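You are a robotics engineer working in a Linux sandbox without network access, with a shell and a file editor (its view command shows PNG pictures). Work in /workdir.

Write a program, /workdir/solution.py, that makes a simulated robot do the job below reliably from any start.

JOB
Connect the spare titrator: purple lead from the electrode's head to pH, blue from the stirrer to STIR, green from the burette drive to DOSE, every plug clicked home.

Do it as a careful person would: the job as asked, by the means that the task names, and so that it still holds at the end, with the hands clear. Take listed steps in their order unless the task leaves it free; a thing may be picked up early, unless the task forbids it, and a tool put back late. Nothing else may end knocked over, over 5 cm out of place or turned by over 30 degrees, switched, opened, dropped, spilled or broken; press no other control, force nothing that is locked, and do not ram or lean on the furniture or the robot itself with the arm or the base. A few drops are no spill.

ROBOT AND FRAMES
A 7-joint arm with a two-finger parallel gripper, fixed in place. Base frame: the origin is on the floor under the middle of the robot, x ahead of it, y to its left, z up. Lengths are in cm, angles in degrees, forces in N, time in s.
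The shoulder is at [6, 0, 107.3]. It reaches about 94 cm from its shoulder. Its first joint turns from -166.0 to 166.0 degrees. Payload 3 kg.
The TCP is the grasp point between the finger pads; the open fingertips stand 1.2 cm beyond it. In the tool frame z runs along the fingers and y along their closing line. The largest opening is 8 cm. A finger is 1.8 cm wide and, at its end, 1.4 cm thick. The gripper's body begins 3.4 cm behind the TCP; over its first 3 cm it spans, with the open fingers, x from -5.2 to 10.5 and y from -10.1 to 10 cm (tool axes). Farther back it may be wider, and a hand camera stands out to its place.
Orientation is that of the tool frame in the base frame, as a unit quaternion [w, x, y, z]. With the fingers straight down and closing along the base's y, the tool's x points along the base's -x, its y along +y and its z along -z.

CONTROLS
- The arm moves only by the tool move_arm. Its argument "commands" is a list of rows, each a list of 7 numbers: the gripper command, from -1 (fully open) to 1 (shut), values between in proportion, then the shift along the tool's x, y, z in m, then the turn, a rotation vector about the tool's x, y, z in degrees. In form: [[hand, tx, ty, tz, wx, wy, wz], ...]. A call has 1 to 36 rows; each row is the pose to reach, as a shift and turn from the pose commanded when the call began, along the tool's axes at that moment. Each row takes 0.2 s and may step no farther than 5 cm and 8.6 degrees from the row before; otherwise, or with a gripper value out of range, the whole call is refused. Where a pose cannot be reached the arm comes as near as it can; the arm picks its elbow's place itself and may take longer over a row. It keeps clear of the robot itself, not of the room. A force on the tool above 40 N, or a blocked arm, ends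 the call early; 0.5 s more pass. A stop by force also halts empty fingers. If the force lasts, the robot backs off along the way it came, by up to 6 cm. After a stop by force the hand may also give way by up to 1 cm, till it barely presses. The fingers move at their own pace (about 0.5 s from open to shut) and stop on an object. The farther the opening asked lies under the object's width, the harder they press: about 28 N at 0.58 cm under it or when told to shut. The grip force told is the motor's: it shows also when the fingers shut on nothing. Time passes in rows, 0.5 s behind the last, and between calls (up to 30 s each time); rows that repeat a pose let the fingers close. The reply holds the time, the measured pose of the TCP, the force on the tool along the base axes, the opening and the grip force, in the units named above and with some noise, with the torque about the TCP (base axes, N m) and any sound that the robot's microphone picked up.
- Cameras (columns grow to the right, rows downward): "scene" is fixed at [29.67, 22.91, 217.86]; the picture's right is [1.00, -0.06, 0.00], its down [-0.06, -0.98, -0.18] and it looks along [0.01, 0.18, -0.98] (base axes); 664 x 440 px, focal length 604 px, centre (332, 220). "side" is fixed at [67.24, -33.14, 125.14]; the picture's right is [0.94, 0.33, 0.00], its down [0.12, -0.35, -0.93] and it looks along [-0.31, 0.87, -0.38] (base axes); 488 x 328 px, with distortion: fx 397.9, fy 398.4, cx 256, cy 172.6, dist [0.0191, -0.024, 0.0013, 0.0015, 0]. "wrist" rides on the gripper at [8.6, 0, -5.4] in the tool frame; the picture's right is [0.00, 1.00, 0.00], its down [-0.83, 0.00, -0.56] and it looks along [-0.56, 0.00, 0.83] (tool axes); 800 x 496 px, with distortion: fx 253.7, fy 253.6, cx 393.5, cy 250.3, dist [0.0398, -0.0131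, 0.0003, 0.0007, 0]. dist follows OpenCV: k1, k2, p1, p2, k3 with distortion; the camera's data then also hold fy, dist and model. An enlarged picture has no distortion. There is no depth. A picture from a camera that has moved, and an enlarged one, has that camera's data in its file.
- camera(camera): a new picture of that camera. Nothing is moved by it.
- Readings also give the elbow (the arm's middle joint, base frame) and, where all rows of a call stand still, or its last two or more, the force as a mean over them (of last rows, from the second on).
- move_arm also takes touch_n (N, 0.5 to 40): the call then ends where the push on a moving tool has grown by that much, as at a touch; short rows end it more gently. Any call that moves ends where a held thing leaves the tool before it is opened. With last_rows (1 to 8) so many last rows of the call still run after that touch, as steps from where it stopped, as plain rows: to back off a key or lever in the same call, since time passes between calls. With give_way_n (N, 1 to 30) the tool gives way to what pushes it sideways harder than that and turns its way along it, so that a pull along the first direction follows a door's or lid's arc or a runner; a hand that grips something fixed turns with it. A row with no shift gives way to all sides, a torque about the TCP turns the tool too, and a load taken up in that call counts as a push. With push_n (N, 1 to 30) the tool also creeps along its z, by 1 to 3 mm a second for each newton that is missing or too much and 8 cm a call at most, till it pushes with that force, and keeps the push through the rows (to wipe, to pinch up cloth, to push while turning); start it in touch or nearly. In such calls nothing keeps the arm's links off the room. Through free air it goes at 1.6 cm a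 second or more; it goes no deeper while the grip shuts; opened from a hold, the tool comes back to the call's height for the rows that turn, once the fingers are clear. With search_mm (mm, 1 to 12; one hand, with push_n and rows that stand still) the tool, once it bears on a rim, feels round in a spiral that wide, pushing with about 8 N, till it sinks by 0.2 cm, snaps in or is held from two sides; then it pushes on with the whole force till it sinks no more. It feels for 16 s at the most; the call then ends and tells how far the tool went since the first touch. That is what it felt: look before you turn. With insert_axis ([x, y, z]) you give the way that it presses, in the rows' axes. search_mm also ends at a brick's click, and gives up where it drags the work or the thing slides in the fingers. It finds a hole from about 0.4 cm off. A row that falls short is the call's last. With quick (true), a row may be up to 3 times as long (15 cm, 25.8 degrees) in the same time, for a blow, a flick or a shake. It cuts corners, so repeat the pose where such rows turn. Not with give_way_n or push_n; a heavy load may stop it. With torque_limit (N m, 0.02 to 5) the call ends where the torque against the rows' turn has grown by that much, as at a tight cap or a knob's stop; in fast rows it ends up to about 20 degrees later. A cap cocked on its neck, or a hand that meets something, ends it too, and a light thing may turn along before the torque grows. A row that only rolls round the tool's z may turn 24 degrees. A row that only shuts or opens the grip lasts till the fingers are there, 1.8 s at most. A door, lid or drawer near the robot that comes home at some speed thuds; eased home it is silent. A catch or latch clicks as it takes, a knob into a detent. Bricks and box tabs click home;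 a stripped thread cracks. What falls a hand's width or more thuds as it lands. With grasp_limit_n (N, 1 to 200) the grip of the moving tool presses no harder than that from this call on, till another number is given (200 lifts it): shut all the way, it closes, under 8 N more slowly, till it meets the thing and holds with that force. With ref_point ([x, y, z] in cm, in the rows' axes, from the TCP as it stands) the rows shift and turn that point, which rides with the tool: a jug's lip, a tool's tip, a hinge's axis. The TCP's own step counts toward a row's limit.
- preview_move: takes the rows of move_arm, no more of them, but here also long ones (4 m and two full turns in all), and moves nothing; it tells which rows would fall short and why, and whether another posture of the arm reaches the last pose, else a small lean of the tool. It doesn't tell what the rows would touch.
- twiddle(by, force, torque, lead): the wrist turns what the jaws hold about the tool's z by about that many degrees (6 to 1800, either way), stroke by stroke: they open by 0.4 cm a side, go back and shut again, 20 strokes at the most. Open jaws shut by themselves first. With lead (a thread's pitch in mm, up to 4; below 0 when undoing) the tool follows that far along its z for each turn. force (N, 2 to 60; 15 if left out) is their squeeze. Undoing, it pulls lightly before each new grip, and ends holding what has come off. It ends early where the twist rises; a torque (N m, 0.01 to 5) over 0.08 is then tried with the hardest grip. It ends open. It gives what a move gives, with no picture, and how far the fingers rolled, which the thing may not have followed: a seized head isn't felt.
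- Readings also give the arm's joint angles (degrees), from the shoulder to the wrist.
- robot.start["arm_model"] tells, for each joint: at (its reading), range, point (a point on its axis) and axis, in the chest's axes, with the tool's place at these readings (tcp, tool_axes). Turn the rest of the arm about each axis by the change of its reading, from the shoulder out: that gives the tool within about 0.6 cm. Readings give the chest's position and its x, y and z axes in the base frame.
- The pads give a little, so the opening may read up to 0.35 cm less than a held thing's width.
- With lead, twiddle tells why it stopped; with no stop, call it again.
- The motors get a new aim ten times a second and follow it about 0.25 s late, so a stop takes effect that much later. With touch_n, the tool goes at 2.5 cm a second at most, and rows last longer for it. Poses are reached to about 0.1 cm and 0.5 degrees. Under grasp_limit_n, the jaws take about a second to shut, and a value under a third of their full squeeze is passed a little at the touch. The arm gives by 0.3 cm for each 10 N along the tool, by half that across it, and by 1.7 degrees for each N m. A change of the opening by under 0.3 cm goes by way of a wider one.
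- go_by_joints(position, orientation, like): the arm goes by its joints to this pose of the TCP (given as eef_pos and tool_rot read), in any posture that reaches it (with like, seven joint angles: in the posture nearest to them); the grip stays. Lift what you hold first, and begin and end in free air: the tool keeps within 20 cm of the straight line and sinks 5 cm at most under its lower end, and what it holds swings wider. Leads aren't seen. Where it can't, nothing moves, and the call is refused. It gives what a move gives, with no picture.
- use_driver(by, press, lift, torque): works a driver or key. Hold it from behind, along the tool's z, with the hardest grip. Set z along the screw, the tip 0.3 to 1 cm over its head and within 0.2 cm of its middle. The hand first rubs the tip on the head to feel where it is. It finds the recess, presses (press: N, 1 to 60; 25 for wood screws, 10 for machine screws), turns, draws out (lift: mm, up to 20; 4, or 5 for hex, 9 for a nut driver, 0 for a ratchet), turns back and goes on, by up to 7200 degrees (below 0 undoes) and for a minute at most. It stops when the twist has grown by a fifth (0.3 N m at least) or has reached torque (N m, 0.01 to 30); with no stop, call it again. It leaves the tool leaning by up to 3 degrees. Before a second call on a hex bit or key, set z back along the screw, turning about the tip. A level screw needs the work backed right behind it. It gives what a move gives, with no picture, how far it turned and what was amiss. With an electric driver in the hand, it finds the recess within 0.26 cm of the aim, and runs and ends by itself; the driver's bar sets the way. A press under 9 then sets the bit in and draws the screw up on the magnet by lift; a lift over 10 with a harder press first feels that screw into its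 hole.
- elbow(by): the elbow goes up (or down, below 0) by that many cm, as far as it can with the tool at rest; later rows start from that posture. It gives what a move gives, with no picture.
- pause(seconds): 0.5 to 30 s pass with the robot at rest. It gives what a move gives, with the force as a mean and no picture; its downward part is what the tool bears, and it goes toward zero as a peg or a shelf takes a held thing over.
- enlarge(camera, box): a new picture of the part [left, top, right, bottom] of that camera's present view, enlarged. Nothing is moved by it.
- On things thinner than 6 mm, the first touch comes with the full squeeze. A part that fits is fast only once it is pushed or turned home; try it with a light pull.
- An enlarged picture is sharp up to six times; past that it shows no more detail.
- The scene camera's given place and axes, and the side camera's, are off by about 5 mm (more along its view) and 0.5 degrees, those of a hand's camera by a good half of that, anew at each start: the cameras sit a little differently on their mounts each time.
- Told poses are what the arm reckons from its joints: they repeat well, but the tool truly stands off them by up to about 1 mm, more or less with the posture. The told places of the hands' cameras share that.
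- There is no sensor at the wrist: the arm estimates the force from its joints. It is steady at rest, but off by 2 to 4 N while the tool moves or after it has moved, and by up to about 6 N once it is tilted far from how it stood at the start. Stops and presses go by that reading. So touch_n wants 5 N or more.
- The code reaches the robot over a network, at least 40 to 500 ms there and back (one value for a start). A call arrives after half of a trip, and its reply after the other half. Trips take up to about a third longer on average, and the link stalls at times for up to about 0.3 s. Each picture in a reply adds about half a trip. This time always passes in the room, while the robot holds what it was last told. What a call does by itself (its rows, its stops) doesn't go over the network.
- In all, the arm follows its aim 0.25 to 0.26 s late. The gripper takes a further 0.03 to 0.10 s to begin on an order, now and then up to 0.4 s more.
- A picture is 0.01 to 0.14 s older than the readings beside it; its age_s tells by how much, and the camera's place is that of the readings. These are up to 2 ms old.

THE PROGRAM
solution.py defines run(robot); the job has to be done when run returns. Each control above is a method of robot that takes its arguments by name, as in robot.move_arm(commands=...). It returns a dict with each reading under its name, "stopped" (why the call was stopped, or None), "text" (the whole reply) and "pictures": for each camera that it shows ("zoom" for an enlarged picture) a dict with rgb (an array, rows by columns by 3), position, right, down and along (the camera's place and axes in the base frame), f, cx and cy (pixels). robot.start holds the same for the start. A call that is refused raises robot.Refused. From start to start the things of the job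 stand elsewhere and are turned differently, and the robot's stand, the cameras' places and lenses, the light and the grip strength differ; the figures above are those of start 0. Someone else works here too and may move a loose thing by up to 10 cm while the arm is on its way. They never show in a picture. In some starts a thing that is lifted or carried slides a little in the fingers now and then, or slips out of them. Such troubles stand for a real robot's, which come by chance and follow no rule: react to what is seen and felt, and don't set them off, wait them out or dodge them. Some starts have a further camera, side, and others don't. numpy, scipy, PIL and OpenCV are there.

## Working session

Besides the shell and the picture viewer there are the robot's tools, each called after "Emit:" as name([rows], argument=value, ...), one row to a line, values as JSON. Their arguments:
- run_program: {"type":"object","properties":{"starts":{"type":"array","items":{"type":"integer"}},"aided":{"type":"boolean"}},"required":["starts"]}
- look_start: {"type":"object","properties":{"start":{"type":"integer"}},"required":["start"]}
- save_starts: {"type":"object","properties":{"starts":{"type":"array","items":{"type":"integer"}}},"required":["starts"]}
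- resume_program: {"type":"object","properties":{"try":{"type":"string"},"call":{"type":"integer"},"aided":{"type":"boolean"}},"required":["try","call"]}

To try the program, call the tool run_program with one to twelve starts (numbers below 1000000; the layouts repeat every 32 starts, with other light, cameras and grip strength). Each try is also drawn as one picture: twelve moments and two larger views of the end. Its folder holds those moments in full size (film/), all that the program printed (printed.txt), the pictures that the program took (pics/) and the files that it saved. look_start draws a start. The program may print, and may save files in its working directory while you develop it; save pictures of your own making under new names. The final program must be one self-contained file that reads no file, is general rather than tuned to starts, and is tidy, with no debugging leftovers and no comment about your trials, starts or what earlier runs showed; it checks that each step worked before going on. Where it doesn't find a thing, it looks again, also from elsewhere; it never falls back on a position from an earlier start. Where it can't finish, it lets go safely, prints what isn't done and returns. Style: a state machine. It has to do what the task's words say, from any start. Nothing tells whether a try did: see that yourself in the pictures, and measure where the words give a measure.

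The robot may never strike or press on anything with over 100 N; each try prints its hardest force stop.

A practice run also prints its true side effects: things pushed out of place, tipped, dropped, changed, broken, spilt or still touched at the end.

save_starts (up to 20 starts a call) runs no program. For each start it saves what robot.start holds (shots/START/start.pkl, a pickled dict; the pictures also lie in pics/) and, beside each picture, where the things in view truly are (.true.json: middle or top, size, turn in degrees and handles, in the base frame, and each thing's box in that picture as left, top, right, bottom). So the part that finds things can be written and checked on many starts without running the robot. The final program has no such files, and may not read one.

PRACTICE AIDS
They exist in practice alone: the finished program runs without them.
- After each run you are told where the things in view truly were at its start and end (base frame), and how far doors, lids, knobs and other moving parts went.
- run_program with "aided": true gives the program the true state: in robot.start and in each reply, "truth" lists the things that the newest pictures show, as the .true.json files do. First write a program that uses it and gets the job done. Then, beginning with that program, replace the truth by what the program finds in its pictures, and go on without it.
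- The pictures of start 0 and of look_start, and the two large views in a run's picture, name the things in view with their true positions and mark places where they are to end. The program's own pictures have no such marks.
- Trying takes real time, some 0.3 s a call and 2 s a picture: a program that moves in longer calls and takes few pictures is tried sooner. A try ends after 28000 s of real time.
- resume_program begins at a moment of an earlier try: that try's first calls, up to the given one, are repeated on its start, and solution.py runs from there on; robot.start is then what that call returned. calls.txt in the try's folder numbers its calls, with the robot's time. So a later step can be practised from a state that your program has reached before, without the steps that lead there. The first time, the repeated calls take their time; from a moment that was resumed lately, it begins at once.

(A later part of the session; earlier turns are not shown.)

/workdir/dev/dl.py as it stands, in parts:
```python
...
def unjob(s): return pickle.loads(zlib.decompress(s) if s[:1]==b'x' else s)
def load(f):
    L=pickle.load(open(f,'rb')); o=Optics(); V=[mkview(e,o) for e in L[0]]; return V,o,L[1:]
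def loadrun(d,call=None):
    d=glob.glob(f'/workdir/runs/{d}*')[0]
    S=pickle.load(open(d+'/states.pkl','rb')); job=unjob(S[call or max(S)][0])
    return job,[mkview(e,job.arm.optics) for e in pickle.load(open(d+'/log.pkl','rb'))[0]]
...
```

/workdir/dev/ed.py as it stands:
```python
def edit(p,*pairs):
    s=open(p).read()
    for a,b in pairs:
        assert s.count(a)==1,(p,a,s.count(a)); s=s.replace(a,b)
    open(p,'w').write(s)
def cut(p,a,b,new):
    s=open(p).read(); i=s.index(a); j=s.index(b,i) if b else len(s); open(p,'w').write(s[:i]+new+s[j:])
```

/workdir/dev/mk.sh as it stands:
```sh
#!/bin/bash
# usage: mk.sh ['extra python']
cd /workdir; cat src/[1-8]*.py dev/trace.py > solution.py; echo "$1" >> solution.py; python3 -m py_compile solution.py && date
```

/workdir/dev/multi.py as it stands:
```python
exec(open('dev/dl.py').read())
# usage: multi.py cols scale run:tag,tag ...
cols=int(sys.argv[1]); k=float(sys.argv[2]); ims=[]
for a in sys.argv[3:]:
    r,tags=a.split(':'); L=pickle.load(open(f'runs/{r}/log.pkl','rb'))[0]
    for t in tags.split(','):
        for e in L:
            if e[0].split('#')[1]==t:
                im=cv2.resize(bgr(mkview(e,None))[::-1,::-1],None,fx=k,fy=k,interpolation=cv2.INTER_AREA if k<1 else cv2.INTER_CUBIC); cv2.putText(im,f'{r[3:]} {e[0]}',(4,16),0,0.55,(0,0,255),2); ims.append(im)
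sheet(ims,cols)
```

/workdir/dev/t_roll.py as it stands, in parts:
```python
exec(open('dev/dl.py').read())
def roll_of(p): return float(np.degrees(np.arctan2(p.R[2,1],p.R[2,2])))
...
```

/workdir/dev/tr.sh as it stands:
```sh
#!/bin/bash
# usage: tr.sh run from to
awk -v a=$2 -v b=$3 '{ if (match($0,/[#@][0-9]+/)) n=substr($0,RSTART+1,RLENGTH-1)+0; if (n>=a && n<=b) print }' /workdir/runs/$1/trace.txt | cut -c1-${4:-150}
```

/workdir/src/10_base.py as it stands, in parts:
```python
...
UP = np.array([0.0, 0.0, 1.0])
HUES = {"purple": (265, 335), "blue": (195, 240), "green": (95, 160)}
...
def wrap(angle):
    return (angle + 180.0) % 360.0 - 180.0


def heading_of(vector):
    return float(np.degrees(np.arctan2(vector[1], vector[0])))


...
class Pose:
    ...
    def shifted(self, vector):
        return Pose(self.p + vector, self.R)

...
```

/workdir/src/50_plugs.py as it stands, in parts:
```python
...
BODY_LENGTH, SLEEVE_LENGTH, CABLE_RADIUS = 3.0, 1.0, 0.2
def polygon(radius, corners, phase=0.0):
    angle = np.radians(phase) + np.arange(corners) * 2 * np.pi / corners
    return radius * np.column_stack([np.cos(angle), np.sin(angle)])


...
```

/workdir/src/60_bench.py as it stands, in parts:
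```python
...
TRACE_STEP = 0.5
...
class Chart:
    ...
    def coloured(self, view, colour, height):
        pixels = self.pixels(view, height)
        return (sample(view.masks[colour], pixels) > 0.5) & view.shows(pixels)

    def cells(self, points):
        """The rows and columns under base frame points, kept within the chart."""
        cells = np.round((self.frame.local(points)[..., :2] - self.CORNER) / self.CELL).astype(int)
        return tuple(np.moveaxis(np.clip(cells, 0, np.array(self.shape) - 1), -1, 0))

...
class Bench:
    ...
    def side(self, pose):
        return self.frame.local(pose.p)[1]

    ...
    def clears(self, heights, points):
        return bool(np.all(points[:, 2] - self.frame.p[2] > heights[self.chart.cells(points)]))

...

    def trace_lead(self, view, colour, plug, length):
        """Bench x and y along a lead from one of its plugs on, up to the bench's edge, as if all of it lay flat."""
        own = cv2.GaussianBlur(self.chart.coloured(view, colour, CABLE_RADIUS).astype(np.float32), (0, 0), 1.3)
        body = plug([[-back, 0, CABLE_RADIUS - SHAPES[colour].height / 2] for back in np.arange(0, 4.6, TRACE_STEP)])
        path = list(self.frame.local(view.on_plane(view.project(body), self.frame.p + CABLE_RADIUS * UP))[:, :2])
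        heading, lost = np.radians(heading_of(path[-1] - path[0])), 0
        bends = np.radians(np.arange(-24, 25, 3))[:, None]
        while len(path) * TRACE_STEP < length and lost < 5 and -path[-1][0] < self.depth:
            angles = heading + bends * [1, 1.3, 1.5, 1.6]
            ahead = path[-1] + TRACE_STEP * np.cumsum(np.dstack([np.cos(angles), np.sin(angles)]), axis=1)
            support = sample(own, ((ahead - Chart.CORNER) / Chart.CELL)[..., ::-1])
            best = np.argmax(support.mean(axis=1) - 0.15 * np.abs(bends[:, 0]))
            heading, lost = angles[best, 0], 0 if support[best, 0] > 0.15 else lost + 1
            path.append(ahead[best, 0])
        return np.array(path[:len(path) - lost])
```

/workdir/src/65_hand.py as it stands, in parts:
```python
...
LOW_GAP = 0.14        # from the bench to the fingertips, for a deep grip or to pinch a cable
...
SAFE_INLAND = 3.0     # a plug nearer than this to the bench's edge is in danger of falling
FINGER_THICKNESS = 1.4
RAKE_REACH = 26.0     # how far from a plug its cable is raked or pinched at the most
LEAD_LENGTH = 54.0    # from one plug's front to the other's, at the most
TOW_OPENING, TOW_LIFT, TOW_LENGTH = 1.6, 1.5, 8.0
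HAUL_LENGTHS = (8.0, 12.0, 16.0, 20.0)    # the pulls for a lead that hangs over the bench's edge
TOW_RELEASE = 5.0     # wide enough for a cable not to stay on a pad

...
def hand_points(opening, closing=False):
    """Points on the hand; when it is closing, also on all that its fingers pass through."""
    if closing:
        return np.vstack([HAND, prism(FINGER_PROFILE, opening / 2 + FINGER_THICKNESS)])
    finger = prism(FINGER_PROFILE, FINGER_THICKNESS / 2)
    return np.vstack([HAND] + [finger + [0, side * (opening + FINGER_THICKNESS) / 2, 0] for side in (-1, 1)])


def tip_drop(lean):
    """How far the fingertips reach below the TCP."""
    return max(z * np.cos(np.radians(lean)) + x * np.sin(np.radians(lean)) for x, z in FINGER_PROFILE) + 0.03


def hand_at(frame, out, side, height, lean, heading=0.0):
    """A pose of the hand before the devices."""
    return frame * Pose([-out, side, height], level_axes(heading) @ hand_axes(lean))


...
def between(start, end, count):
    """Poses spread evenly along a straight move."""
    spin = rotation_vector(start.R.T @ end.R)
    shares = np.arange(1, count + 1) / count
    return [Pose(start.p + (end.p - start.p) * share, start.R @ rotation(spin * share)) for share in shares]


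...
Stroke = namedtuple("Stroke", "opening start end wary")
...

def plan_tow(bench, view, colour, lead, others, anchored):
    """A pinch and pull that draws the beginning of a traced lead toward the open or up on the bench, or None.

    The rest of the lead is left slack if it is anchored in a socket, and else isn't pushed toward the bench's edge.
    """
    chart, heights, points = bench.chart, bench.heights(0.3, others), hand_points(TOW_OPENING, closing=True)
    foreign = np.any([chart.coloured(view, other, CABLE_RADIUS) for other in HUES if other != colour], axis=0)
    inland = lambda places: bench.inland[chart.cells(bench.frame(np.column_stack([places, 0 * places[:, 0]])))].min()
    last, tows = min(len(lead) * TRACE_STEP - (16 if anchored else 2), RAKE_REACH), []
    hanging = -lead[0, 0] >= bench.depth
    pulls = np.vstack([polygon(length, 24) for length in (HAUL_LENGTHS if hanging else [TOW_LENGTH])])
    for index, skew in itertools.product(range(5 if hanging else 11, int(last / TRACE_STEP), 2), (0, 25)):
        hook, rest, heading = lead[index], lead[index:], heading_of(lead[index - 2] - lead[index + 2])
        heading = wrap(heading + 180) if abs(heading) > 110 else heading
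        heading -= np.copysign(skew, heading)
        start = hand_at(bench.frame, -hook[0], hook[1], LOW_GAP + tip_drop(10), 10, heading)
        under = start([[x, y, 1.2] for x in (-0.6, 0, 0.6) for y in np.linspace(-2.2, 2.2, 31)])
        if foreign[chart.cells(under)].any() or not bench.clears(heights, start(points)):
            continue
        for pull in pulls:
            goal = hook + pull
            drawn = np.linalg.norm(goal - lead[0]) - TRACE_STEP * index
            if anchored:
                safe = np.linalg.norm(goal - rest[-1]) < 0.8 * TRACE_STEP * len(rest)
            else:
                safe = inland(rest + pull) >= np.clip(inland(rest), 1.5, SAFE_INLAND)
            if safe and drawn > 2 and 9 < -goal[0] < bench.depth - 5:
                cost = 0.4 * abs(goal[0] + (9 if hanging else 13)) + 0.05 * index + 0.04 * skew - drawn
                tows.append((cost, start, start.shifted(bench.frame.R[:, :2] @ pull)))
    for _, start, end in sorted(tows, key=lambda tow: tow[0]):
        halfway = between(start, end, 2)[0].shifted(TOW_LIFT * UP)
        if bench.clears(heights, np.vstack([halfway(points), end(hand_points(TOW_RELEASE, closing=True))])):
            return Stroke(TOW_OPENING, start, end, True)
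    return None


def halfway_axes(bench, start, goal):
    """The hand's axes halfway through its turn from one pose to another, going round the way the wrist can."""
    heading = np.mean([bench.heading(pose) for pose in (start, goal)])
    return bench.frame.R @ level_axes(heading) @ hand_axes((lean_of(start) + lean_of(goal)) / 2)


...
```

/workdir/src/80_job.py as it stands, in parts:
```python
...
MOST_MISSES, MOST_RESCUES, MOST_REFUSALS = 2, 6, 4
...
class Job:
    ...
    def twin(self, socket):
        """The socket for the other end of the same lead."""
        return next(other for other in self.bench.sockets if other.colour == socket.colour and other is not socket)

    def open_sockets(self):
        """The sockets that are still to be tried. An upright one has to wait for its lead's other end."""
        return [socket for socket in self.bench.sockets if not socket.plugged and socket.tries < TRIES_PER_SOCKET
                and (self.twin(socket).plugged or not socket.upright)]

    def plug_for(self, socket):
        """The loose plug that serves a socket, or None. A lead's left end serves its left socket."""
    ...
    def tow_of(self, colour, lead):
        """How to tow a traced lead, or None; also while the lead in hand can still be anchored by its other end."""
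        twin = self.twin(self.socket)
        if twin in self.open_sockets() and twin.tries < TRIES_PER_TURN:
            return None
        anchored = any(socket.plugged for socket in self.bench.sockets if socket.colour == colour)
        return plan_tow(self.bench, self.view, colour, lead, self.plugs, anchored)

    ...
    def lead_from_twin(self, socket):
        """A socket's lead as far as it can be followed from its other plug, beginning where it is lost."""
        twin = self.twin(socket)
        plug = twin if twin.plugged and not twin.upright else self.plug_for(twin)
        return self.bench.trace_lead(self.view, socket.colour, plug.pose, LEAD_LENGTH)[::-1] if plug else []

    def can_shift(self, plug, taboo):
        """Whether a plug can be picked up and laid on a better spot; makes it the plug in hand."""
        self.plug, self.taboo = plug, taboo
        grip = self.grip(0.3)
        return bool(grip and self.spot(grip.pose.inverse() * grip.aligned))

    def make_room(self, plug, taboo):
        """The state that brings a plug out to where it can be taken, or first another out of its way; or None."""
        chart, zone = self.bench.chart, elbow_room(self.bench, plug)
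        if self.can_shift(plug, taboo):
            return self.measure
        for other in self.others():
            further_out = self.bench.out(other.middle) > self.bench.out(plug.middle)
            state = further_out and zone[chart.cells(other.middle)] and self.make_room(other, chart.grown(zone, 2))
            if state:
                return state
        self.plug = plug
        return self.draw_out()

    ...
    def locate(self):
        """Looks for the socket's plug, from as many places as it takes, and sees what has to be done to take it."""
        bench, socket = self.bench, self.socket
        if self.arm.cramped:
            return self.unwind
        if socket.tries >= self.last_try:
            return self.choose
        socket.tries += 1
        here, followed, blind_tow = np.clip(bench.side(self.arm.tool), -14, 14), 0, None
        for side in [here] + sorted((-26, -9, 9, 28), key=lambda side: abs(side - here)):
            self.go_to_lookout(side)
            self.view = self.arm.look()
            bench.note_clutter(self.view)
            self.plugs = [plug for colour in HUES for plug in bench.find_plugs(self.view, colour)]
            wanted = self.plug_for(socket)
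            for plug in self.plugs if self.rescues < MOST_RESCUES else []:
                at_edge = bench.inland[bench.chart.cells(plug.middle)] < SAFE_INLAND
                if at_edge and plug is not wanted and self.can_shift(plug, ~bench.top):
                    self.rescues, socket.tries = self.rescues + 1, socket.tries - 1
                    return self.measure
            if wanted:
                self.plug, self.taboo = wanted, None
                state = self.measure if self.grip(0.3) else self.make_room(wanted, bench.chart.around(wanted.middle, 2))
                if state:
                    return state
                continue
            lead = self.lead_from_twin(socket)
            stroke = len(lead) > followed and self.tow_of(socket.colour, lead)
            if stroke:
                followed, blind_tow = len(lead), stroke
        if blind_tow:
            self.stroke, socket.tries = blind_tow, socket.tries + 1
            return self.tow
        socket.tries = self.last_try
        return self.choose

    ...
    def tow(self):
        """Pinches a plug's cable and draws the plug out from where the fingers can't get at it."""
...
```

```bash
cd /workdir && cat > /tmp/e4.py <<'E'
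exec(open('dev/ed.py').read())
cut('src/65_hand.py','def plan_tow(','def halfway_axes','''def plan_tow(bench, view, colour, lead, others, anchored):
    """A pinch and pull that draws the beginning of a traced lead toward the open, or None.

    Where the lead hangs over the bench's edge, it is pinched close to it and hauled far, toward the titrator.
    The rest of the lead is left slack if it is anchored in a socket, and else isn't pushed toward the edge.
    """
    hanging = -lead[0, 0] >= bench.depth
    opening, first, lengths, aim = (2.6, 5, (8, 12, 16, 20), 9) if hanging else (1.6, 11, (8,), 13)
    chart, heights, points = bench.chart, bench.heights(0.3, others), hand_points(opening, closing=True)
    foreign = np.any([chart.coloured(view, other, CABLE_RADIUS) for other in HUES if other != colour], axis=0)
    inland = lambda places: bench.inland[chart.cells(bench.frame(np.column_stack([places, 0 * places[:, 0]])))].min()
    last, tows = min(len(lead) * TRACE_STEP - (16 if anchored else 2), RAKE_REACH), []
    for index, skew in itertools.product(range(first, int(last / TRACE_STEP), 2), (0, 25)):
        hook, rest, heading = lead[index], lead[index:], heading_of(lead[index - 2] - lead[index + 2])
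        heading = wrap(heading + 180) if abs(heading) > 110 else heading
        heading -= np.copysign(skew, heading)
        start = hand_at(bench.frame, -hook[0], hook[1], LOW_GAP + tip_drop(10), 10, heading)
        across = np.linspace(-1, 1, 31) * (opening / 2 + FINGER_THICKNESS)
        under = start([[x, y, 1.2] for x in (-0.6, 0, 0.6) for y in across])
        if foreign[chart.cells(under)].any() or not bench.clears(heights, start(points)):
            continue
        for pull in np.vstack([polygon(length, 24) for length in lengths]):
            goal = hook + pull
            drawn = np.linalg.norm(goal - lead[0]) - TRACE_STEP * index
            if anchored:
                safe = np.linalg.norm(goal - rest[-1]) < 0.8 * TRACE_STEP * len(rest)
            else:
                safe = inland(rest + pull) >= np.clip(inland(rest), 1.5, SAFE_INLAND)
            if safe and drawn > 2 and 9 < -goal[0] < bench.depth - 5:
                cost = 0.4 * abs(goal[0] + aim) + 0.15 * hanging * abs(goal[1]) + 0.05 * index + 0.04 * skew - drawn
                tows.append((cost, start, start.shifted(bench.frame.R[:, :2] @ pull)))
    for _, start, end in sorted(tows, key=lambda tow: tow[0]):
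        halfway = between(start, end, 2)[0].shifted(TOW_LIFT * UP)
        if bench.clears(heights, np.vstack([halfway(points), end(hand_points(TOW_RELEASE, closing=True))])):
            return Stroke(opening, start, end, True)
    return None


''')
edit('src/65_hand.py',
('''TOW_OPENING, TOW_LIFT, TOW_LENGTH = 1.6, 1.5, 8.0
HAUL_LENGTHS = (8.0, 12.0, 16.0, 20.0)    # the pulls for a lead that hangs over the bench's edge
''','''TOW_LIFT = 1.5        # how high a pinched cable is carried
'''))
edit('src/80_job.py',
('''        here, followed, blind_tow = np.clip(bench.side(self.arm.tool), -14, 14), 0, None
''','''        here, best, blind_tow = np.clip(bench.side(self.arm.tool), -14, 14), -np.inf, None
'''),
('''            stroke = len(lead) > followed and self.tow_of(socket.colour, lead)
            if stroke:
                followed, blind_tow = len(lead), stroke
''','''            merit = len(lead) * TRACE_STEP - 0.15 * abs(lead[0, 1] - side) if len(lead) else -np.inf
            stroke = merit > best and self.tow_of(socket.colour, lead)
            if stroke:
                best, blind_tow = merit, stroke
'''))
E
python3 /tmp/e4.py && grep -n 'TOW_OPENING\|TOW_LENGTH' src/*.py; dev/mk.sh "RESUME=('070_start245',323); STOP=lambda j,n:n=='inspect' or (n=='locate' and j.socket.colour=='green'); MAXSTEPS=40"
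```

```text
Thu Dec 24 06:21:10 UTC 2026
```

Emit:
resume_program(try="070_start245", call=323)

```text
start 245: the program ran to its end; ended at 609 s after 40 calls; force stops 0; side effects: none; picture: runs/072_start245/film.png
truly, at the start (base frame, cm): green lead middle [40.0, 30.8, 74.3]; green plug middle [22.4, 44.8, 74.6], turned 51.0 degrees; green plug middle [57.3, 16.5, 74.6], turned -129.0 degrees; blue lead middle [36.4, 48.6, 74.3]; blue plug middle [23.1, 67.0, 74.7], turned 35.0 degrees; blue plug middle [49.3, 30.0, 74.7], turned -144.0 degrees; purple lead middle [38.8, 39.7, 74.3]; purple plug middle [17.7, 52.0, 74.7], turned 59.0 degrees; purple plug middle [59.8, 27.1, 74.7], turned -121.0 degrees
truly, at the end (base frame, cm): green lead middle [35.1, 46.2, 77.6]; green plug middle [22.9, 63.2, 75.2], turned 27.0 degrees; green plug middle [45.9, 27.4, 74.6], turned -153.0 degrees; blue lead middle [40.0, 43.5, 78.6]; blue plug middle [32.1, 58.3, 79.0], turned 135.0 degrees; blue plug middle [48.1, 42.4, 79.0], turned -45.0 degrees; purple lead middle [34.7, 53.1, 84.5]; purple plug middle [37.0, 63.1, 94.5], turned -36.0 degrees; purple plug middle [44.2, 45.8, 79.0], turned -48.0 degrees; tin middle [76.9, 9.1, 74.8], turned -30.0 degrees; green case middle [70.9, 3.1, 74.8], turned -51.0 degrees
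truly, parts that move: mailer left inner wall turns from 90 (shut) to 0 (open) degrees: 0 at the start, 0 to 0 on the way, 0 at the end; mailer left wall top turns from 90 (shut) to 0 (open) degrees: 0 at the start, 0 to 0 on the way, 0 at the end
| STIR@323 loc tow@333 OK | rive@363 cpu 6 MB 209 plugged [1, 1, 1, 1, 0, 0]
```

```bash
cd /workdir && cat runs/072_start245/trace.txt | grep -E 'plan_|^measure|^rake|^tow|^choose|stopp' | cut -c1-140; python3 - <<'E'
import pickle
L=pickle.load(open('runs/072_start245/log.pkl','rb'))[0]
print([e[0] for e in L])
E
```

```text
choose @323 the stirrer 
     plan_tow blue from [-21.7  22.1] len 24.5 -> u22.47 v19.26 z1.46 h9 => u13.98 v10.78 z1.46 h9
     plan_tow blue from [-21.6  22.3] len 24.5 -> u21.54 v18.22 z1.46 h-6 => u13.06 v9.74 z1.46 h-6
tow @333 STIR 
measure @343 STIR blue u10.95 v17.71 z0.65 h111
choose @361 STIR 
choose @363 STIR 
['locate#325', 'locate#327', 'locate#329', 'locate#331', 'locate#333', 'locate#343', 'measure#345', 'grasp#347', 'aim#353', 'aim#354', 'check#363']
```

```bash
cd /workdir && python3 dev/multi.py 3 0.55 072_start245:325,343,363
```

```text
(no output)
```

View /workdir/view/a.png

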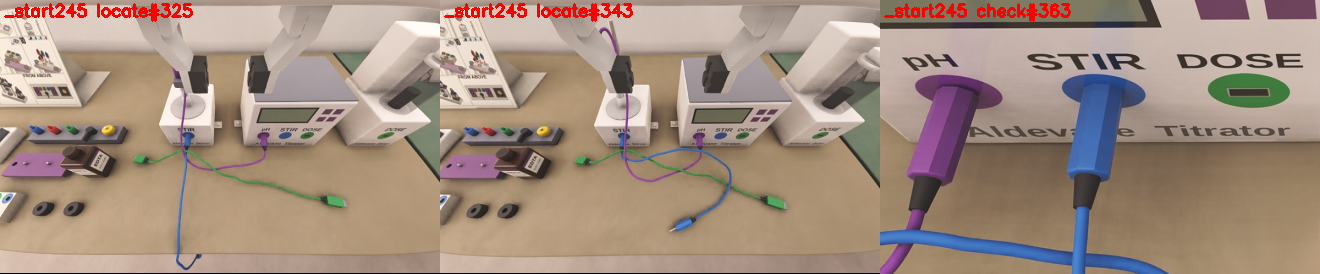

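```bash
cd /workdir && cat > dev/t_hang.py <<'E'
exec(open('dev/dl.py').read())
import warnings; warnings.simplefilter('ignore')
from multiprocessing import Pool
def one(d):
    out=[]
    try: S=pickle.load(open(d+'/states.pkl','rb'))
    except Exception as e: return ''
    last=None
    for n in sorted(S):
        if S[n][1] not in ('measure','rake','choose','inspect'): continue
        try:
            job=unjob(S[n][0]); b=job.bench
            if not b or not job.view or S[n][1] in('choose','inspect'): continue
            for c in HUES:
                ps=[p for p in job.plugs if p.colour==c]; socks=[s for s in b.sockets if s.colour==c and s.plugged]
                if len(ps)+len(socks)>=2: continue
                src=ps or [s for s in socks if not s.upright]
                if not src: out.append(f'{n}:{c[0]}-none'); continue
                lead=b.trace_lead(job.view,c,src[0].pose,LEAD_LENGTH)
                if -lead[-1,0]>=b.depth: out.append(f'{n}:{c[0]}-HANG{len(lead)/2:.0f}')
        except Exception as e: return d+' ERR '+repr(e)[:60]
    return d[5:]+' '+' '.join(out) if any('HANG' in o or 'none' in o for o in out) else ''
with Pool(4) as P:
    for r in P.map(one,sorted(glob.glob('runs/0[4-7]*'))):
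        if r: print(r[:200])
E
time python3 dev/t_hang.py
```

```text
045_start136 84:g-none 91:g-none 112:g-none 127:g-none
048_start125 153:g-none 183:g-none 204:g-none
053_start125 168:g-none
055_start157 67:g-none 90:g-none 111:g-none
058_start142 141:b-HANG10 169:b-HANG10 206:b-HANG10 221:b-HANG10
058_start146 61:g-none 84:g-none 99:g-none 120:g-none
070_start245 107:b-HANG34 114:b-HANG34 121:b-HANG33 128:b-HANG30 144:b-HANG28 160:b-HANG26 166:b-HANG26 173:b-HANG25 260:b-HANG25 270:b-HANG24 277:b-HANG20 293:b-HANG17 397:b-HANG24 418:b-HANG26 431:b
real	0m24.544s
user	0m39.797s
sys	0m6.110s
```

```bash
cd /workdir && cat > /tmp/e5.py <<'E'
exec(open('dev/ed.py').read())
edit('src/60_bench.py',
('''    def trace_lead(self, view, colour, plug, length):
''','''    def hangs(self, lead):
        """Whether a traced lead comes up over the bench's edge."""
        return len(lead) > 0 and -lead[0, 0] >= self.depth

    def trace_lead(self, view, colour, plug, length):
'''))
edit('src/65_hand.py',
('''    hanging = -lead[0, 0] >= bench.depth
''','''    hanging = bench.hangs(lead)
'''))
edit('src/80_job.py',
('''    def make_room(self, plug, taboo):
''','''    def rescue(self, wanted):
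        """The state that takes a plug in from the bench's edge, or hauls up one that hangs over it; or None."""
        bench = self.bench
        for plug in self.plugs:
            at_edge = bench.inland[bench.chart.cells(plug.middle)] < SAFE_INLAND
            if at_edge and plug is not wanted and self.can_shift(plug, ~bench.top):
                return self.measure
        for socket in self.open_sockets():
            lead = [] if self.plug_for(socket) else self.lead_from_twin(socket)
            if bench.hangs(lead) and len(lead) * TRACE_STEP > 15 and abs(lead[0, 1] - bench.side(self.arm.tool)) < 18:
                self.stroke = plan_tow(bench, self.view, socket.colour, lead, self.plugs, self.twin(socket).plugged)
                if self.stroke:
                    return self.tow
        return None

    def make_room(self, plug, taboo):
'''),
('''            for plug in self.plugs if self.rescues < MOST_RESCUES else []:
                at_edge = bench.inland[bench.chart.cells(plug.middle)] < SAFE_INLAND
                if at_edge and plug is not wanted and self.can_shift(plug, ~bench.top):
                    self.rescues, socket.tries = self.rescues + 1, socket.tries - 1
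                    return self.measure
''','''            state = self.rescues < MOST_RESCUES and self.rescue(wanted)
            if state:
                self.rescues, socket.tries = self.rescues + 1, socket.tries - 1
                return state
'''))
E
python3 /tmp/e5.py && dev/mk.sh "RESUME=('070_start245',105)"
```

```text
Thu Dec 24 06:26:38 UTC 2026
```

Emit:
resume_program(try="070_start245", call=105)

```text
start 245: the program ran to its end; ended at 781 s after 390 calls; force stops 0; side effects: none; picture: runs/073_start245/film.png
truly, at the start (base frame, cm): green lead middle [40.0, 30.8, 74.3]; green plug middle [22.4, 44.8, 74.6], turned 51.0 degrees; green plug middle [57.3, 16.5, 74.6], turned -129.0 degrees; blue lead middle [36.4, 48.6, 74.3]; blue plug middle [23.1, 67.0, 74.7], turned 35.0 degrees; blue plug middle [49.3, 30.0, 74.7], turned -144.0 degrees; purple lead middle [38.8, 39.7, 74.3]; purple plug middle [17.7, 52.0, 74.7], turned 59.0 degrees; purple plug middle [59.8, 27.1, 74.7], turned -121.0 degrees
truly, at the end (base frame, cm): green lead middle [51.9, 23.3, 76.5]; green plug middle [51.5, 38.7, 79.0], turned -45.0 degrees; green plug middle [63.8, 26.3, 79.0], turned -45.0 degrees; blue lead middle [41.5, 45.3, 76.8]; blue plug middle [32.2, 58.3, 79.0], turned 136.0 degrees; blue plug middle [48.1, 42.4, 79.0], turned 135.0 degrees; purple lead middle [36.7, 50.9, 84.1]; purple plug middle [36.9, 63.0, 94.6], turned -36.0 degrees; purple plug middle [44.4, 45.8, 79.0], turned -44.0 degrees; green case middle [70.9, 3.1, 74.8], turned -51.0 degrees; tin middle [76.9, 9.1, 74.8], turned -30.0 degrees
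truly, parts that move: mailer left inner wall turns from 90 (shut) to 0 (open) degrees: 0 at the start, 0 to 0 on the way, 0 at the end; mailer left wall top turns from 90 (shut) to 0 (open) degrees: 0 at the start, 0 to 0 on the way, 0 at the end; mailer left outer wall turns from 90 (shut) to 0 (open) degrees: 0 at the start, 0 to 0 on the way, 0 at the end; mailer left back ear turns from 90 (shut) to 0 (open) degrees: 0 at the start, 0 to 0 on the way, 0 at the end
| rrer@105 loc tow@107 mvb@127 mvb@143 OK | STIR@170 OK | rive@194 loc mea gra(#199 short;JOINTS) lif car aim INS rel che | DOSE@219 rakg@227 rakg@242 loc tow@251 loc(pop) mea gra lif car aim INS rel che che che che che che | rive@295 loc tow@305 loc tow@315 loc(pop) rakg@326 OK che che che che che | DOSE@366 loc mea gra(#374 touch) fum loc mea gra fum rakg@388 mvg@404(pop;#407 touch) mvg@420 loc che che che che che | pH@439 OK | DOSE@460 OK END cpu 52 MB 342 plugged [1, 1, 1, 1, 1, 1]
```

```bash
cd /workdir && cat runs/073_start245/trace.txt | grep -E 'plan_|^measure|^rake|^tow|stopp' | cut -c1-140; python3 - <<'E'
import pickle
L=pickle.load(open('runs/073_start245/log.pkl','rb'))[0]
t=[e[0].split('#')[1] for e in L if e[0].startswith('locate')][:9]
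import os; os.system('python3 dev/multi.py 3 0.55 073_start245:'+','.join(t))
E
```

```text
     plan_tow blue from [-21.7  10.2] len 34.0 -> u10.32 v19.20 z1.46 h1 => u-7.00 v9.20 z1.46 h1
tow @107 the stirrer 
measure @118 the stirrer blue u-11.34 v22.60 z0.65 h171
     plan_spot blue u-11.25 v22.58 z0.74 h171 -> u-9.99 v16.10 z0.65 h90
measure @134 the stirrer blue u17.25 v8.01 z0.64 h96
     plan_spot blue u17.21 v8.08 z0.73 h94 -> u17.14 v10.44 z0.65 h69
measure @150 the stirrer blue u17.33 v10.76 z0.65 h99
measure @172 STIR blue u-13.05 v18.01 z0.65 h210
measure @196 the burette drive green u-22.50 v14.09 z0.65 h-104
     plan_tow green from [-5.1 17.4] len 51.5 -> u-0.87 v8.63 z1.46 h38 => u-7.79 v12.63 z1.46 h38
     plan_tow green from [-6.2 17.4] len 52.0 -> u-1.91 v8.81 z1.46 h38 => u-8.84 v12.81 z1.46 h38
     plan_rake plug u16.81 v6.00 z0.65 h95 -> op 0.0 u-2.46 v5.99 z1.62 h0 => u-2.46 v13.99 z1.62 h0
rake @227 DOSE green u16.81 v6.00 z0.65 h95
     plan_tow green from [-5.3 12.7] len 52.0 -> u0.55 v11.14 z1.46 h59 => u-7.17 v13.21 z1.46 h59
     plan_tow green from [-5.6 12.2] len 53.0 -> u-0.03 v10.87 z1.46 h60 => u-7.76 v12.94 z1.46 h60
     plan_rake plug u11.19 v5.57 z0.64 h75 -> op 0.0 u0.85 v7.58 z1.62 h0 => u0.85 v11.58 z1.62 h0
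rake @242 DOSE green u11.19 v5.57 z0.64 h75
     plan_tow green from [-4.8 12. ] len 52.0 -> u0.06 v11.17 z1.46 h59 => u-7.67 v13.24 z1.46 h59
     plan_tow green from [-5.4 12. ] len 54.0 -> u-0.26 v10.90 z1.46 h58 => u-7.99 v12.97 z1.46 h58
tow @251 DOSE 
measure @261 DOSE green u-18.91 v8.54 z0.65 h-40
     plan_tow green from [-4.4 19.5] len 50.0 -> u14.93 v12.30 z1.46 h42 => u7.21 v14.37 z1.46 h42
     plan_tow green from [-4.  19.7] len 50.5 -> u14.22 v12.62 z1.46 h42 => u6.49 v14.69 z1.46 h42
     plan_tow green from [-4.  19.1] len 51.0 -> u11.71 v12.70 z1.46 h40 => u3.98 v14.77 z1.46 h40
tow @305 the burette drive 
     plan_tow green from [-21.7  -0.7] len 25.5 -> u-2.22 v19.71 z1.46 h-34 => u-19.54 v9.71 z1.46 h-34
tow @315 the burette drive 
     plan_rake plug u-3.38 v0.94 z0.65 h9 -> op 0.0 u-7.23 v6.57 z1.62 h0 => u-7.23 v9.57 z1.62 h0
rake @326 the burette drive green u-3.38 v0.94 z0.65 h9
measure @333 the burette drive green u-3.67 v3.57 z0.65 h6
measure @368 DOSE green u10.85 v8.48 z0.65 h72
   #374 t603 move 7 u8.78 v9.25 z2.67 h17 F [1, 0, 2] w 6.12 [-61, -53, 126, 131, 119, 33, -89]  stopped in row 5: the force on the tool cha
measure @378 DOSE green u8.65 v7.63 z0.65 h74
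     plan_rake plug u8.53 v7.84 z1.24 h68 -> op 0.0 u0.67 v8.34 z1.62 h0 => u0.67 v12.34 z1.62 h0
rake @388 DOSE green u8.53 v7.84 z1.24 h68
measure @395 DOSE green u9.59 v7.63 z0.66 h69
     plan_spot green u9.48 v7.80 z1.27 h68 -> u9.48 v12.80 z0.65 h68
   #407 t660 move 7 u7.95 v13.34 z2.09 h20 F [1, 1, 2] w 3.33 [-71, -41, 137, 134, 121, 22, -105]  stopped in row 6: the force on the tool c
measure @411 DOSE green u8.66 v12.79 z0.65 h83
     plan_spot green u8.80 v12.82 z0.64 h83 -> u8.80 v15.82 z0.65 h83
measure @441 pH purple u7.50 v2.25 z0.65 h-23
measure @462 DOSE green u8.06 v15.80 z0.65 h86
```

View /workdir/view/a.png

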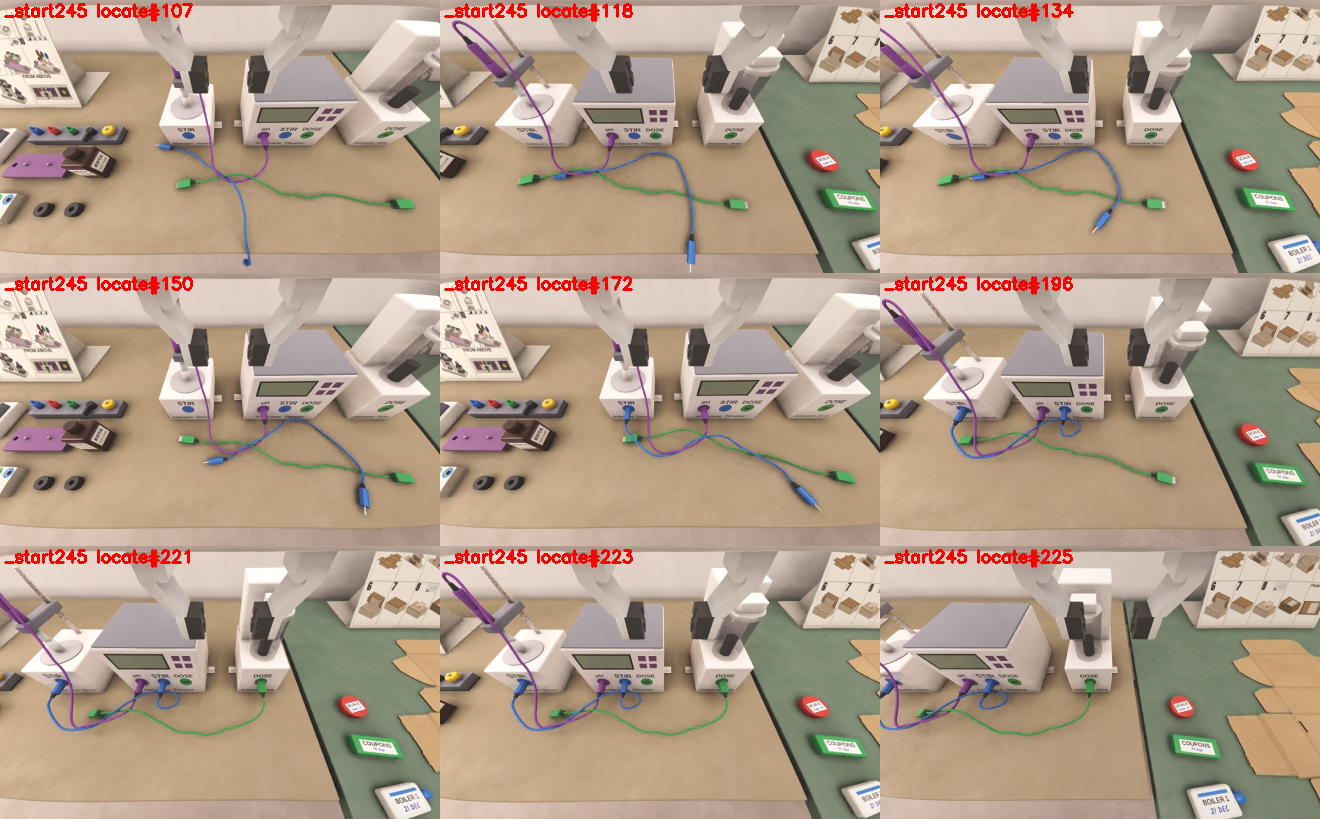

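```bash
cd /workdir && dev/tr.sh 073_start245 251 262 125; dev/tr.sh 073_start245 315 326 125;  python3 dev/multi.py 3 0.55 073_start245:251,259,261,315,324,326; python3 - <<'E'
import pickle
L=pickle.load(open('runs/073_start245/log.pkl','rb'))[0]
print([e[0] for e in L if 245<int(e[0].split('#')[1])<330])
E
```

```text
tow @251 DOSE 
   #252 t420 move 8 u-0.13 v11.75 z3.89 h58 F [0, 0, 0] w 1.61 [-5, 35, 40, 137, -46, 17, -31]   
   #253 t421 move 1 u-0.25 v10.96 z2.71 h58 F [0, 0, 1] w 1.61 [-3, 37, 38, 134, -47, 16, -30]   
   #254 t423 move 7 u-0.34 v10.82 z1.37 h58 F [1, -1, 0] w 1.61 [-1, 39, 35, 133, -48, 16, -29]   
   #255 t424 move 2 u-0.34 v10.81 z1.38 h58 F [0, 0, 0] w 0.0 [0, 39, 35, 133, -48, 16, -29]   
   #256 t430 move 24 u-7.91 v13.08 z2.96 h58 F [0, 0, 0] w 0.0 [-15, 36, 40, 137, -45, 17, -40]   
   #257 t430 move 1 u-7.91 v13.01 z1.98 h58 F [0, 0, 2] w 0.0 [-13, 38, 37, 136, -46, 16, -40]   
   #258 t432 move 2 u-7.93 v13.03 z1.98 h58 F [0, 0, 1] w 4.93 [-13, 38, 37, 136, -46, 16, -40]   
   #259 t433 move 2 u-7.95 v13.02 z7.02 h58 F [0, 0, 0] w 4.93 [-22, 31, 48, 139, -38, 21, -45]   
locate @259 DOSE 
   #260 t436 move 12 u-7.98 v10.02 z26.99 h-0 F [0, 0, 0] w 4.93 [-68, 4, 105, 129, -5, 52, -5] pop  
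measure @261 DOSE green u-18.91 v8.54 z0.65 h-40
   #262 t439 move 7 u-17.97 v9.54 z19.66 h-39 F [1, 0, 1] w 2.24 [-88, -21, 114, 130, 27, 40, 2]   
     fit_lying_plug u-18.86 v8.57 z0.65 h-40 dip -0.0 seen 0.92
tow @315 the burette drive 
   #316 t516 move 6 u-2.04 v20.64 z3.95 h-34 F [0, -1, 1] w 2.62 [-51, -56, 114, 148, 96, 40, -27]   
   #317 t517 move 1 u-2.26 v19.69 z2.56 h-34 F [0, -1, 2] w 2.62 [-54, -58, 117, 146, 98, 40, -28]   
   #318 t519 move 7 u-2.21 v19.75 z1.56 h-34 F [0, -1, 1] w 2.62 [-55, -59, 119, 145, 99, 40, -28]   
   #319 t520 move 2 u-2.21 v19.75 z1.56 h-34 F [0, -1, 1] w 0.32 [-55, -59, 118, 145, 99, 40, -28]   
   #320 t528 move 36 u-13.30 v13.33 z2.82 h-34 F [1, 0, 1] w 0.32 [-75, -64, 115, 133, 93, 47, -36]   
   #321 t533 move 18 u-19.53 v9.65 z2.98 h-34 F [1, 4, 2] w 0.32 [-86, -68, 115, 124, 91, 50, -39]   
   #322 t533 move 1 u-19.48 v9.62 z1.96 h-34 F [0, 3, 1] w 0.32 [-87, -69, 116, 123, 92, 49, -39]   
   #323 t535 move 2 u-19.55 v9.66 z1.97 h-34 F [0, 0, 0] w 5.04 [-87, -69, 116, 123, 92, 49, -39]   
   #324 t536 move 2 u-19.57 v9.71 z6.99 h-34 F [0, 0, 1] w 5.04 [-83, -66, 110, 126, 87, 52, -37]   
locate @324 the burette drive 
   #325 t539 move 10 u-14.05 v9.95 z27.00 h0 F [0, 0, 1] w 5.04 [-68, -52, 84, 123, 54, 74, -52] pop  
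     plan_rake plug u-3.38 v0.94 z0.65 h9 -> op 0.0 u-7.23 v6.57 z1.62 h0 => u-7.23 v9.57 z1.62 h0
rake @326 the burette drive green u-3.38 v0.94 z0.65 h9
['locate#249', 'locate#251', 'locate#261', 'measure#263', 'grasp#265', 'aim#271', 'aim#272', 'check#281', 'check#283', 'check#285', 'check#287', 'check#289', 'check#291', 'check#293', 'check#295', 'locate#297', 'locate#299', 'locate#301', 'locate#303', 'locate#305', 'locate#315', 'locate#326']
```

View /workdir/view/a.png

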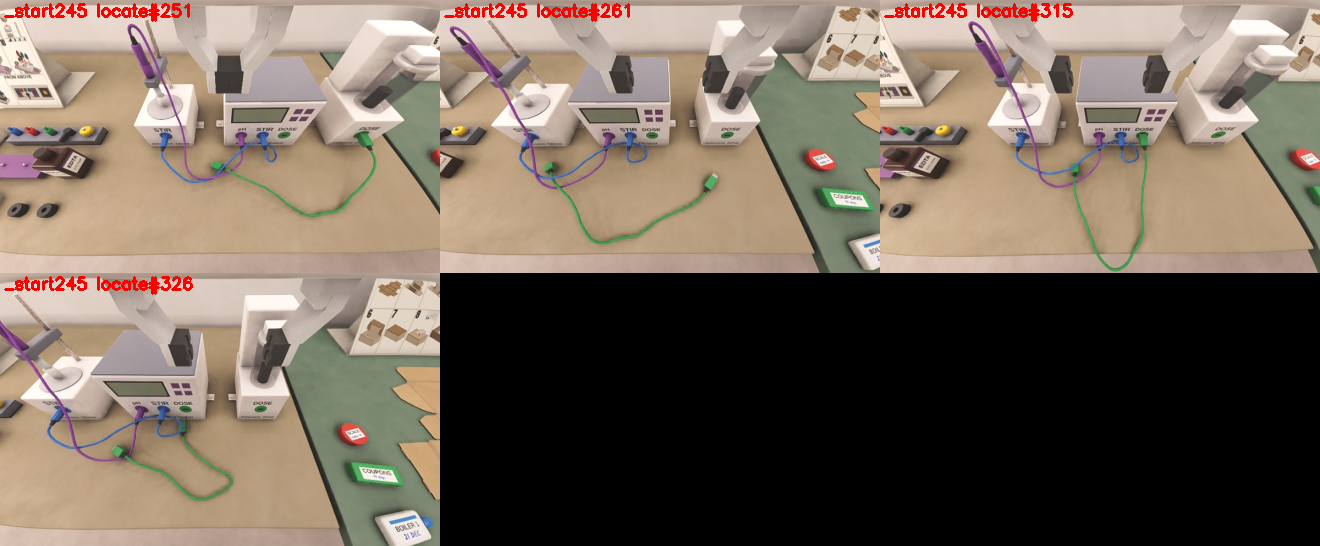

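```bash
cd /workdir && cp -r src old/src_073 && head -3 runs/073_start245/calls.txt | cut -c1-150; sed -n '315,326p' runs/073_start245/calls.txt | cut -c1-100; python3 - <<'E'
import pickle
S=pickle.load(open('runs/073_start245/states.pkl','rb')); print([(k,v[1]) for k,v in S.items() if 240<k<330])
E
dev/mk.sh "RESUME=('073_start245',324); MAXSTEPS=1
def _loc(s):
    a=s.arm
    for i in range(3):
        a.look(); a.zoom(a.tool([[0,-2.5,0],[0,2.5,0]]),2.5); a.move(a.tool.shifted(4*UP))
_loc.__name__='locate'; Job.locate=_loc"
```

```text
1 2.2 s move_arm
2 2.4 s camera
3 4.5 s move_arm
315 512.8 s camera
316 516.2 s move_arm
317 517.2 s move_arm
318 519.2 s move_arm
319 520.5 s move_arm
320 528.4 s move_arm
321 532.6 s move_arm
322 533.4 s move_arm
323 534.7 s move_arm
324 535.9 s move_arm
325 538.6 s move_arm
326 538.7 s camera
[(242, 'rake'), (247, 'locate'), (259, 'locate'), (261, 'measure'), (269, 'carry'), (270, 'aim'), (279, 'choose'), (281, 'choose'), (283, 'choose'), (285, 'choose'), (287, 'choose'), (293, 'choose'), (295, 'choose'), (313, 'locate'), (324, 'locate'), (326, 'rake')]
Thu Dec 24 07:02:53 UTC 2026
```

Emit:
resume_program(try="073_start245", call=324)

```text
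start 245: the program ran to its end; ended at 540 s after 9 calls; force stops 0; side effects: none; picture: runs/074_start245/film.png
truly, at the start (base frame, cm): green lead middle [40.0, 30.8, 74.3]; green plug middle [22.4, 44.8, 74.6], turned 51.0 degrees; green plug middle [57.3, 16.5, 74.6], turned -129.0 degrees; blue lead middle [36.4, 48.6, 74.3]; blue plug middle [23.1, 67.0, 74.7], turned 35.0 degrees; blue plug middle [49.3, 30.0, 74.7], turned -144.0 degrees; purple lead middle [38.8, 39.7, 74.3]; purple plug middle [17.7, 52.0, 74.7], turned 59.0 degrees; purple plug middle [59.8, 27.1, 74.7], turned -121.0 degrees
truly, at the end (base frame, cm): green lead middle [41.9, 29.3, 75.0]; green plug middle [37.8, 43.9, 75.2], turned -16.0 degrees; green plug middle [53.3, 36.0, 74.6], turned -1.0 degrees; blue lead middle [40.3, 44.7, 78.5]; blue plug middle [32.2, 58.3, 79.0], turned 135.0 degrees; blue plug middle [48.1, 42.4, 79.0], turned 135.0 degrees; purple lead middle [36.3, 51.3, 84.5]; purple plug middle [37.0, 63.1, 94.5], turned -36.0 degrees; purple plug middle [44.4, 45.8, 79.0], turned -44.0 degrees; green case middle [70.9, 3.1, 74.8], turned -51.0 degrees; tin middle [76.9, 9.1, 74.8], turned -30.0 degrees; white flask middle [65.6, -3.4, 74.9], turned -37.0 degrees; mailer left inner wall middle [81.2, -5.8, 74.1], turned to 0.0 degrees (shut 90.0, open 0.0)
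truly, parts that move: mailer left inner wall turns from 90 (shut) to 0 (open) degrees: 0 at the start, 0 to 0 on the way, 0 at the end; mailer left wall top turns from 90 (shut) to 0 (open) degrees: 0 at the start, 0 to 0 on the way, 0 at the end; mailer left outer wall turns from 90 (shut) to 0 (open) degrees: 0 at the start, 0 to 0 on the way, 0 at the end; mailer left back ear turns from 90 (shut) to 0 (open) degrees: 0 at the start, 0 to 0 on the way, 0 at the end
loc cpu 0 MB 202 plugged [1, 1, 1, 1, 0, 1]
```

```bash
cd /workdir && cat runs/074_start245/trace.txt | cut -c1-130; python3 dev/multi.py 3 0.55 074_start245:325,328,331,326,329,332
```

```text
locate @324 the burette drive 
   #327 t537 move 1 u-19.61 v9.71 z10.96 h-34 F [0, 0, 0] w 4.97 [-80, -63, 105, 127, 82, 54, -35]   
   #330 t539 move 1 u-19.61 v9.68 z14.98 h-34 F [0, 0, 1] w 4.97 [-78, -61, 99, 128, 78, 58, -33]   
   #333 t540 move 1 u-19.59 v9.68 z18.95 h-34 F [0, 0, 0] w 4.97 [-75, -59, 94, 128, 73, 60, -31]   
```

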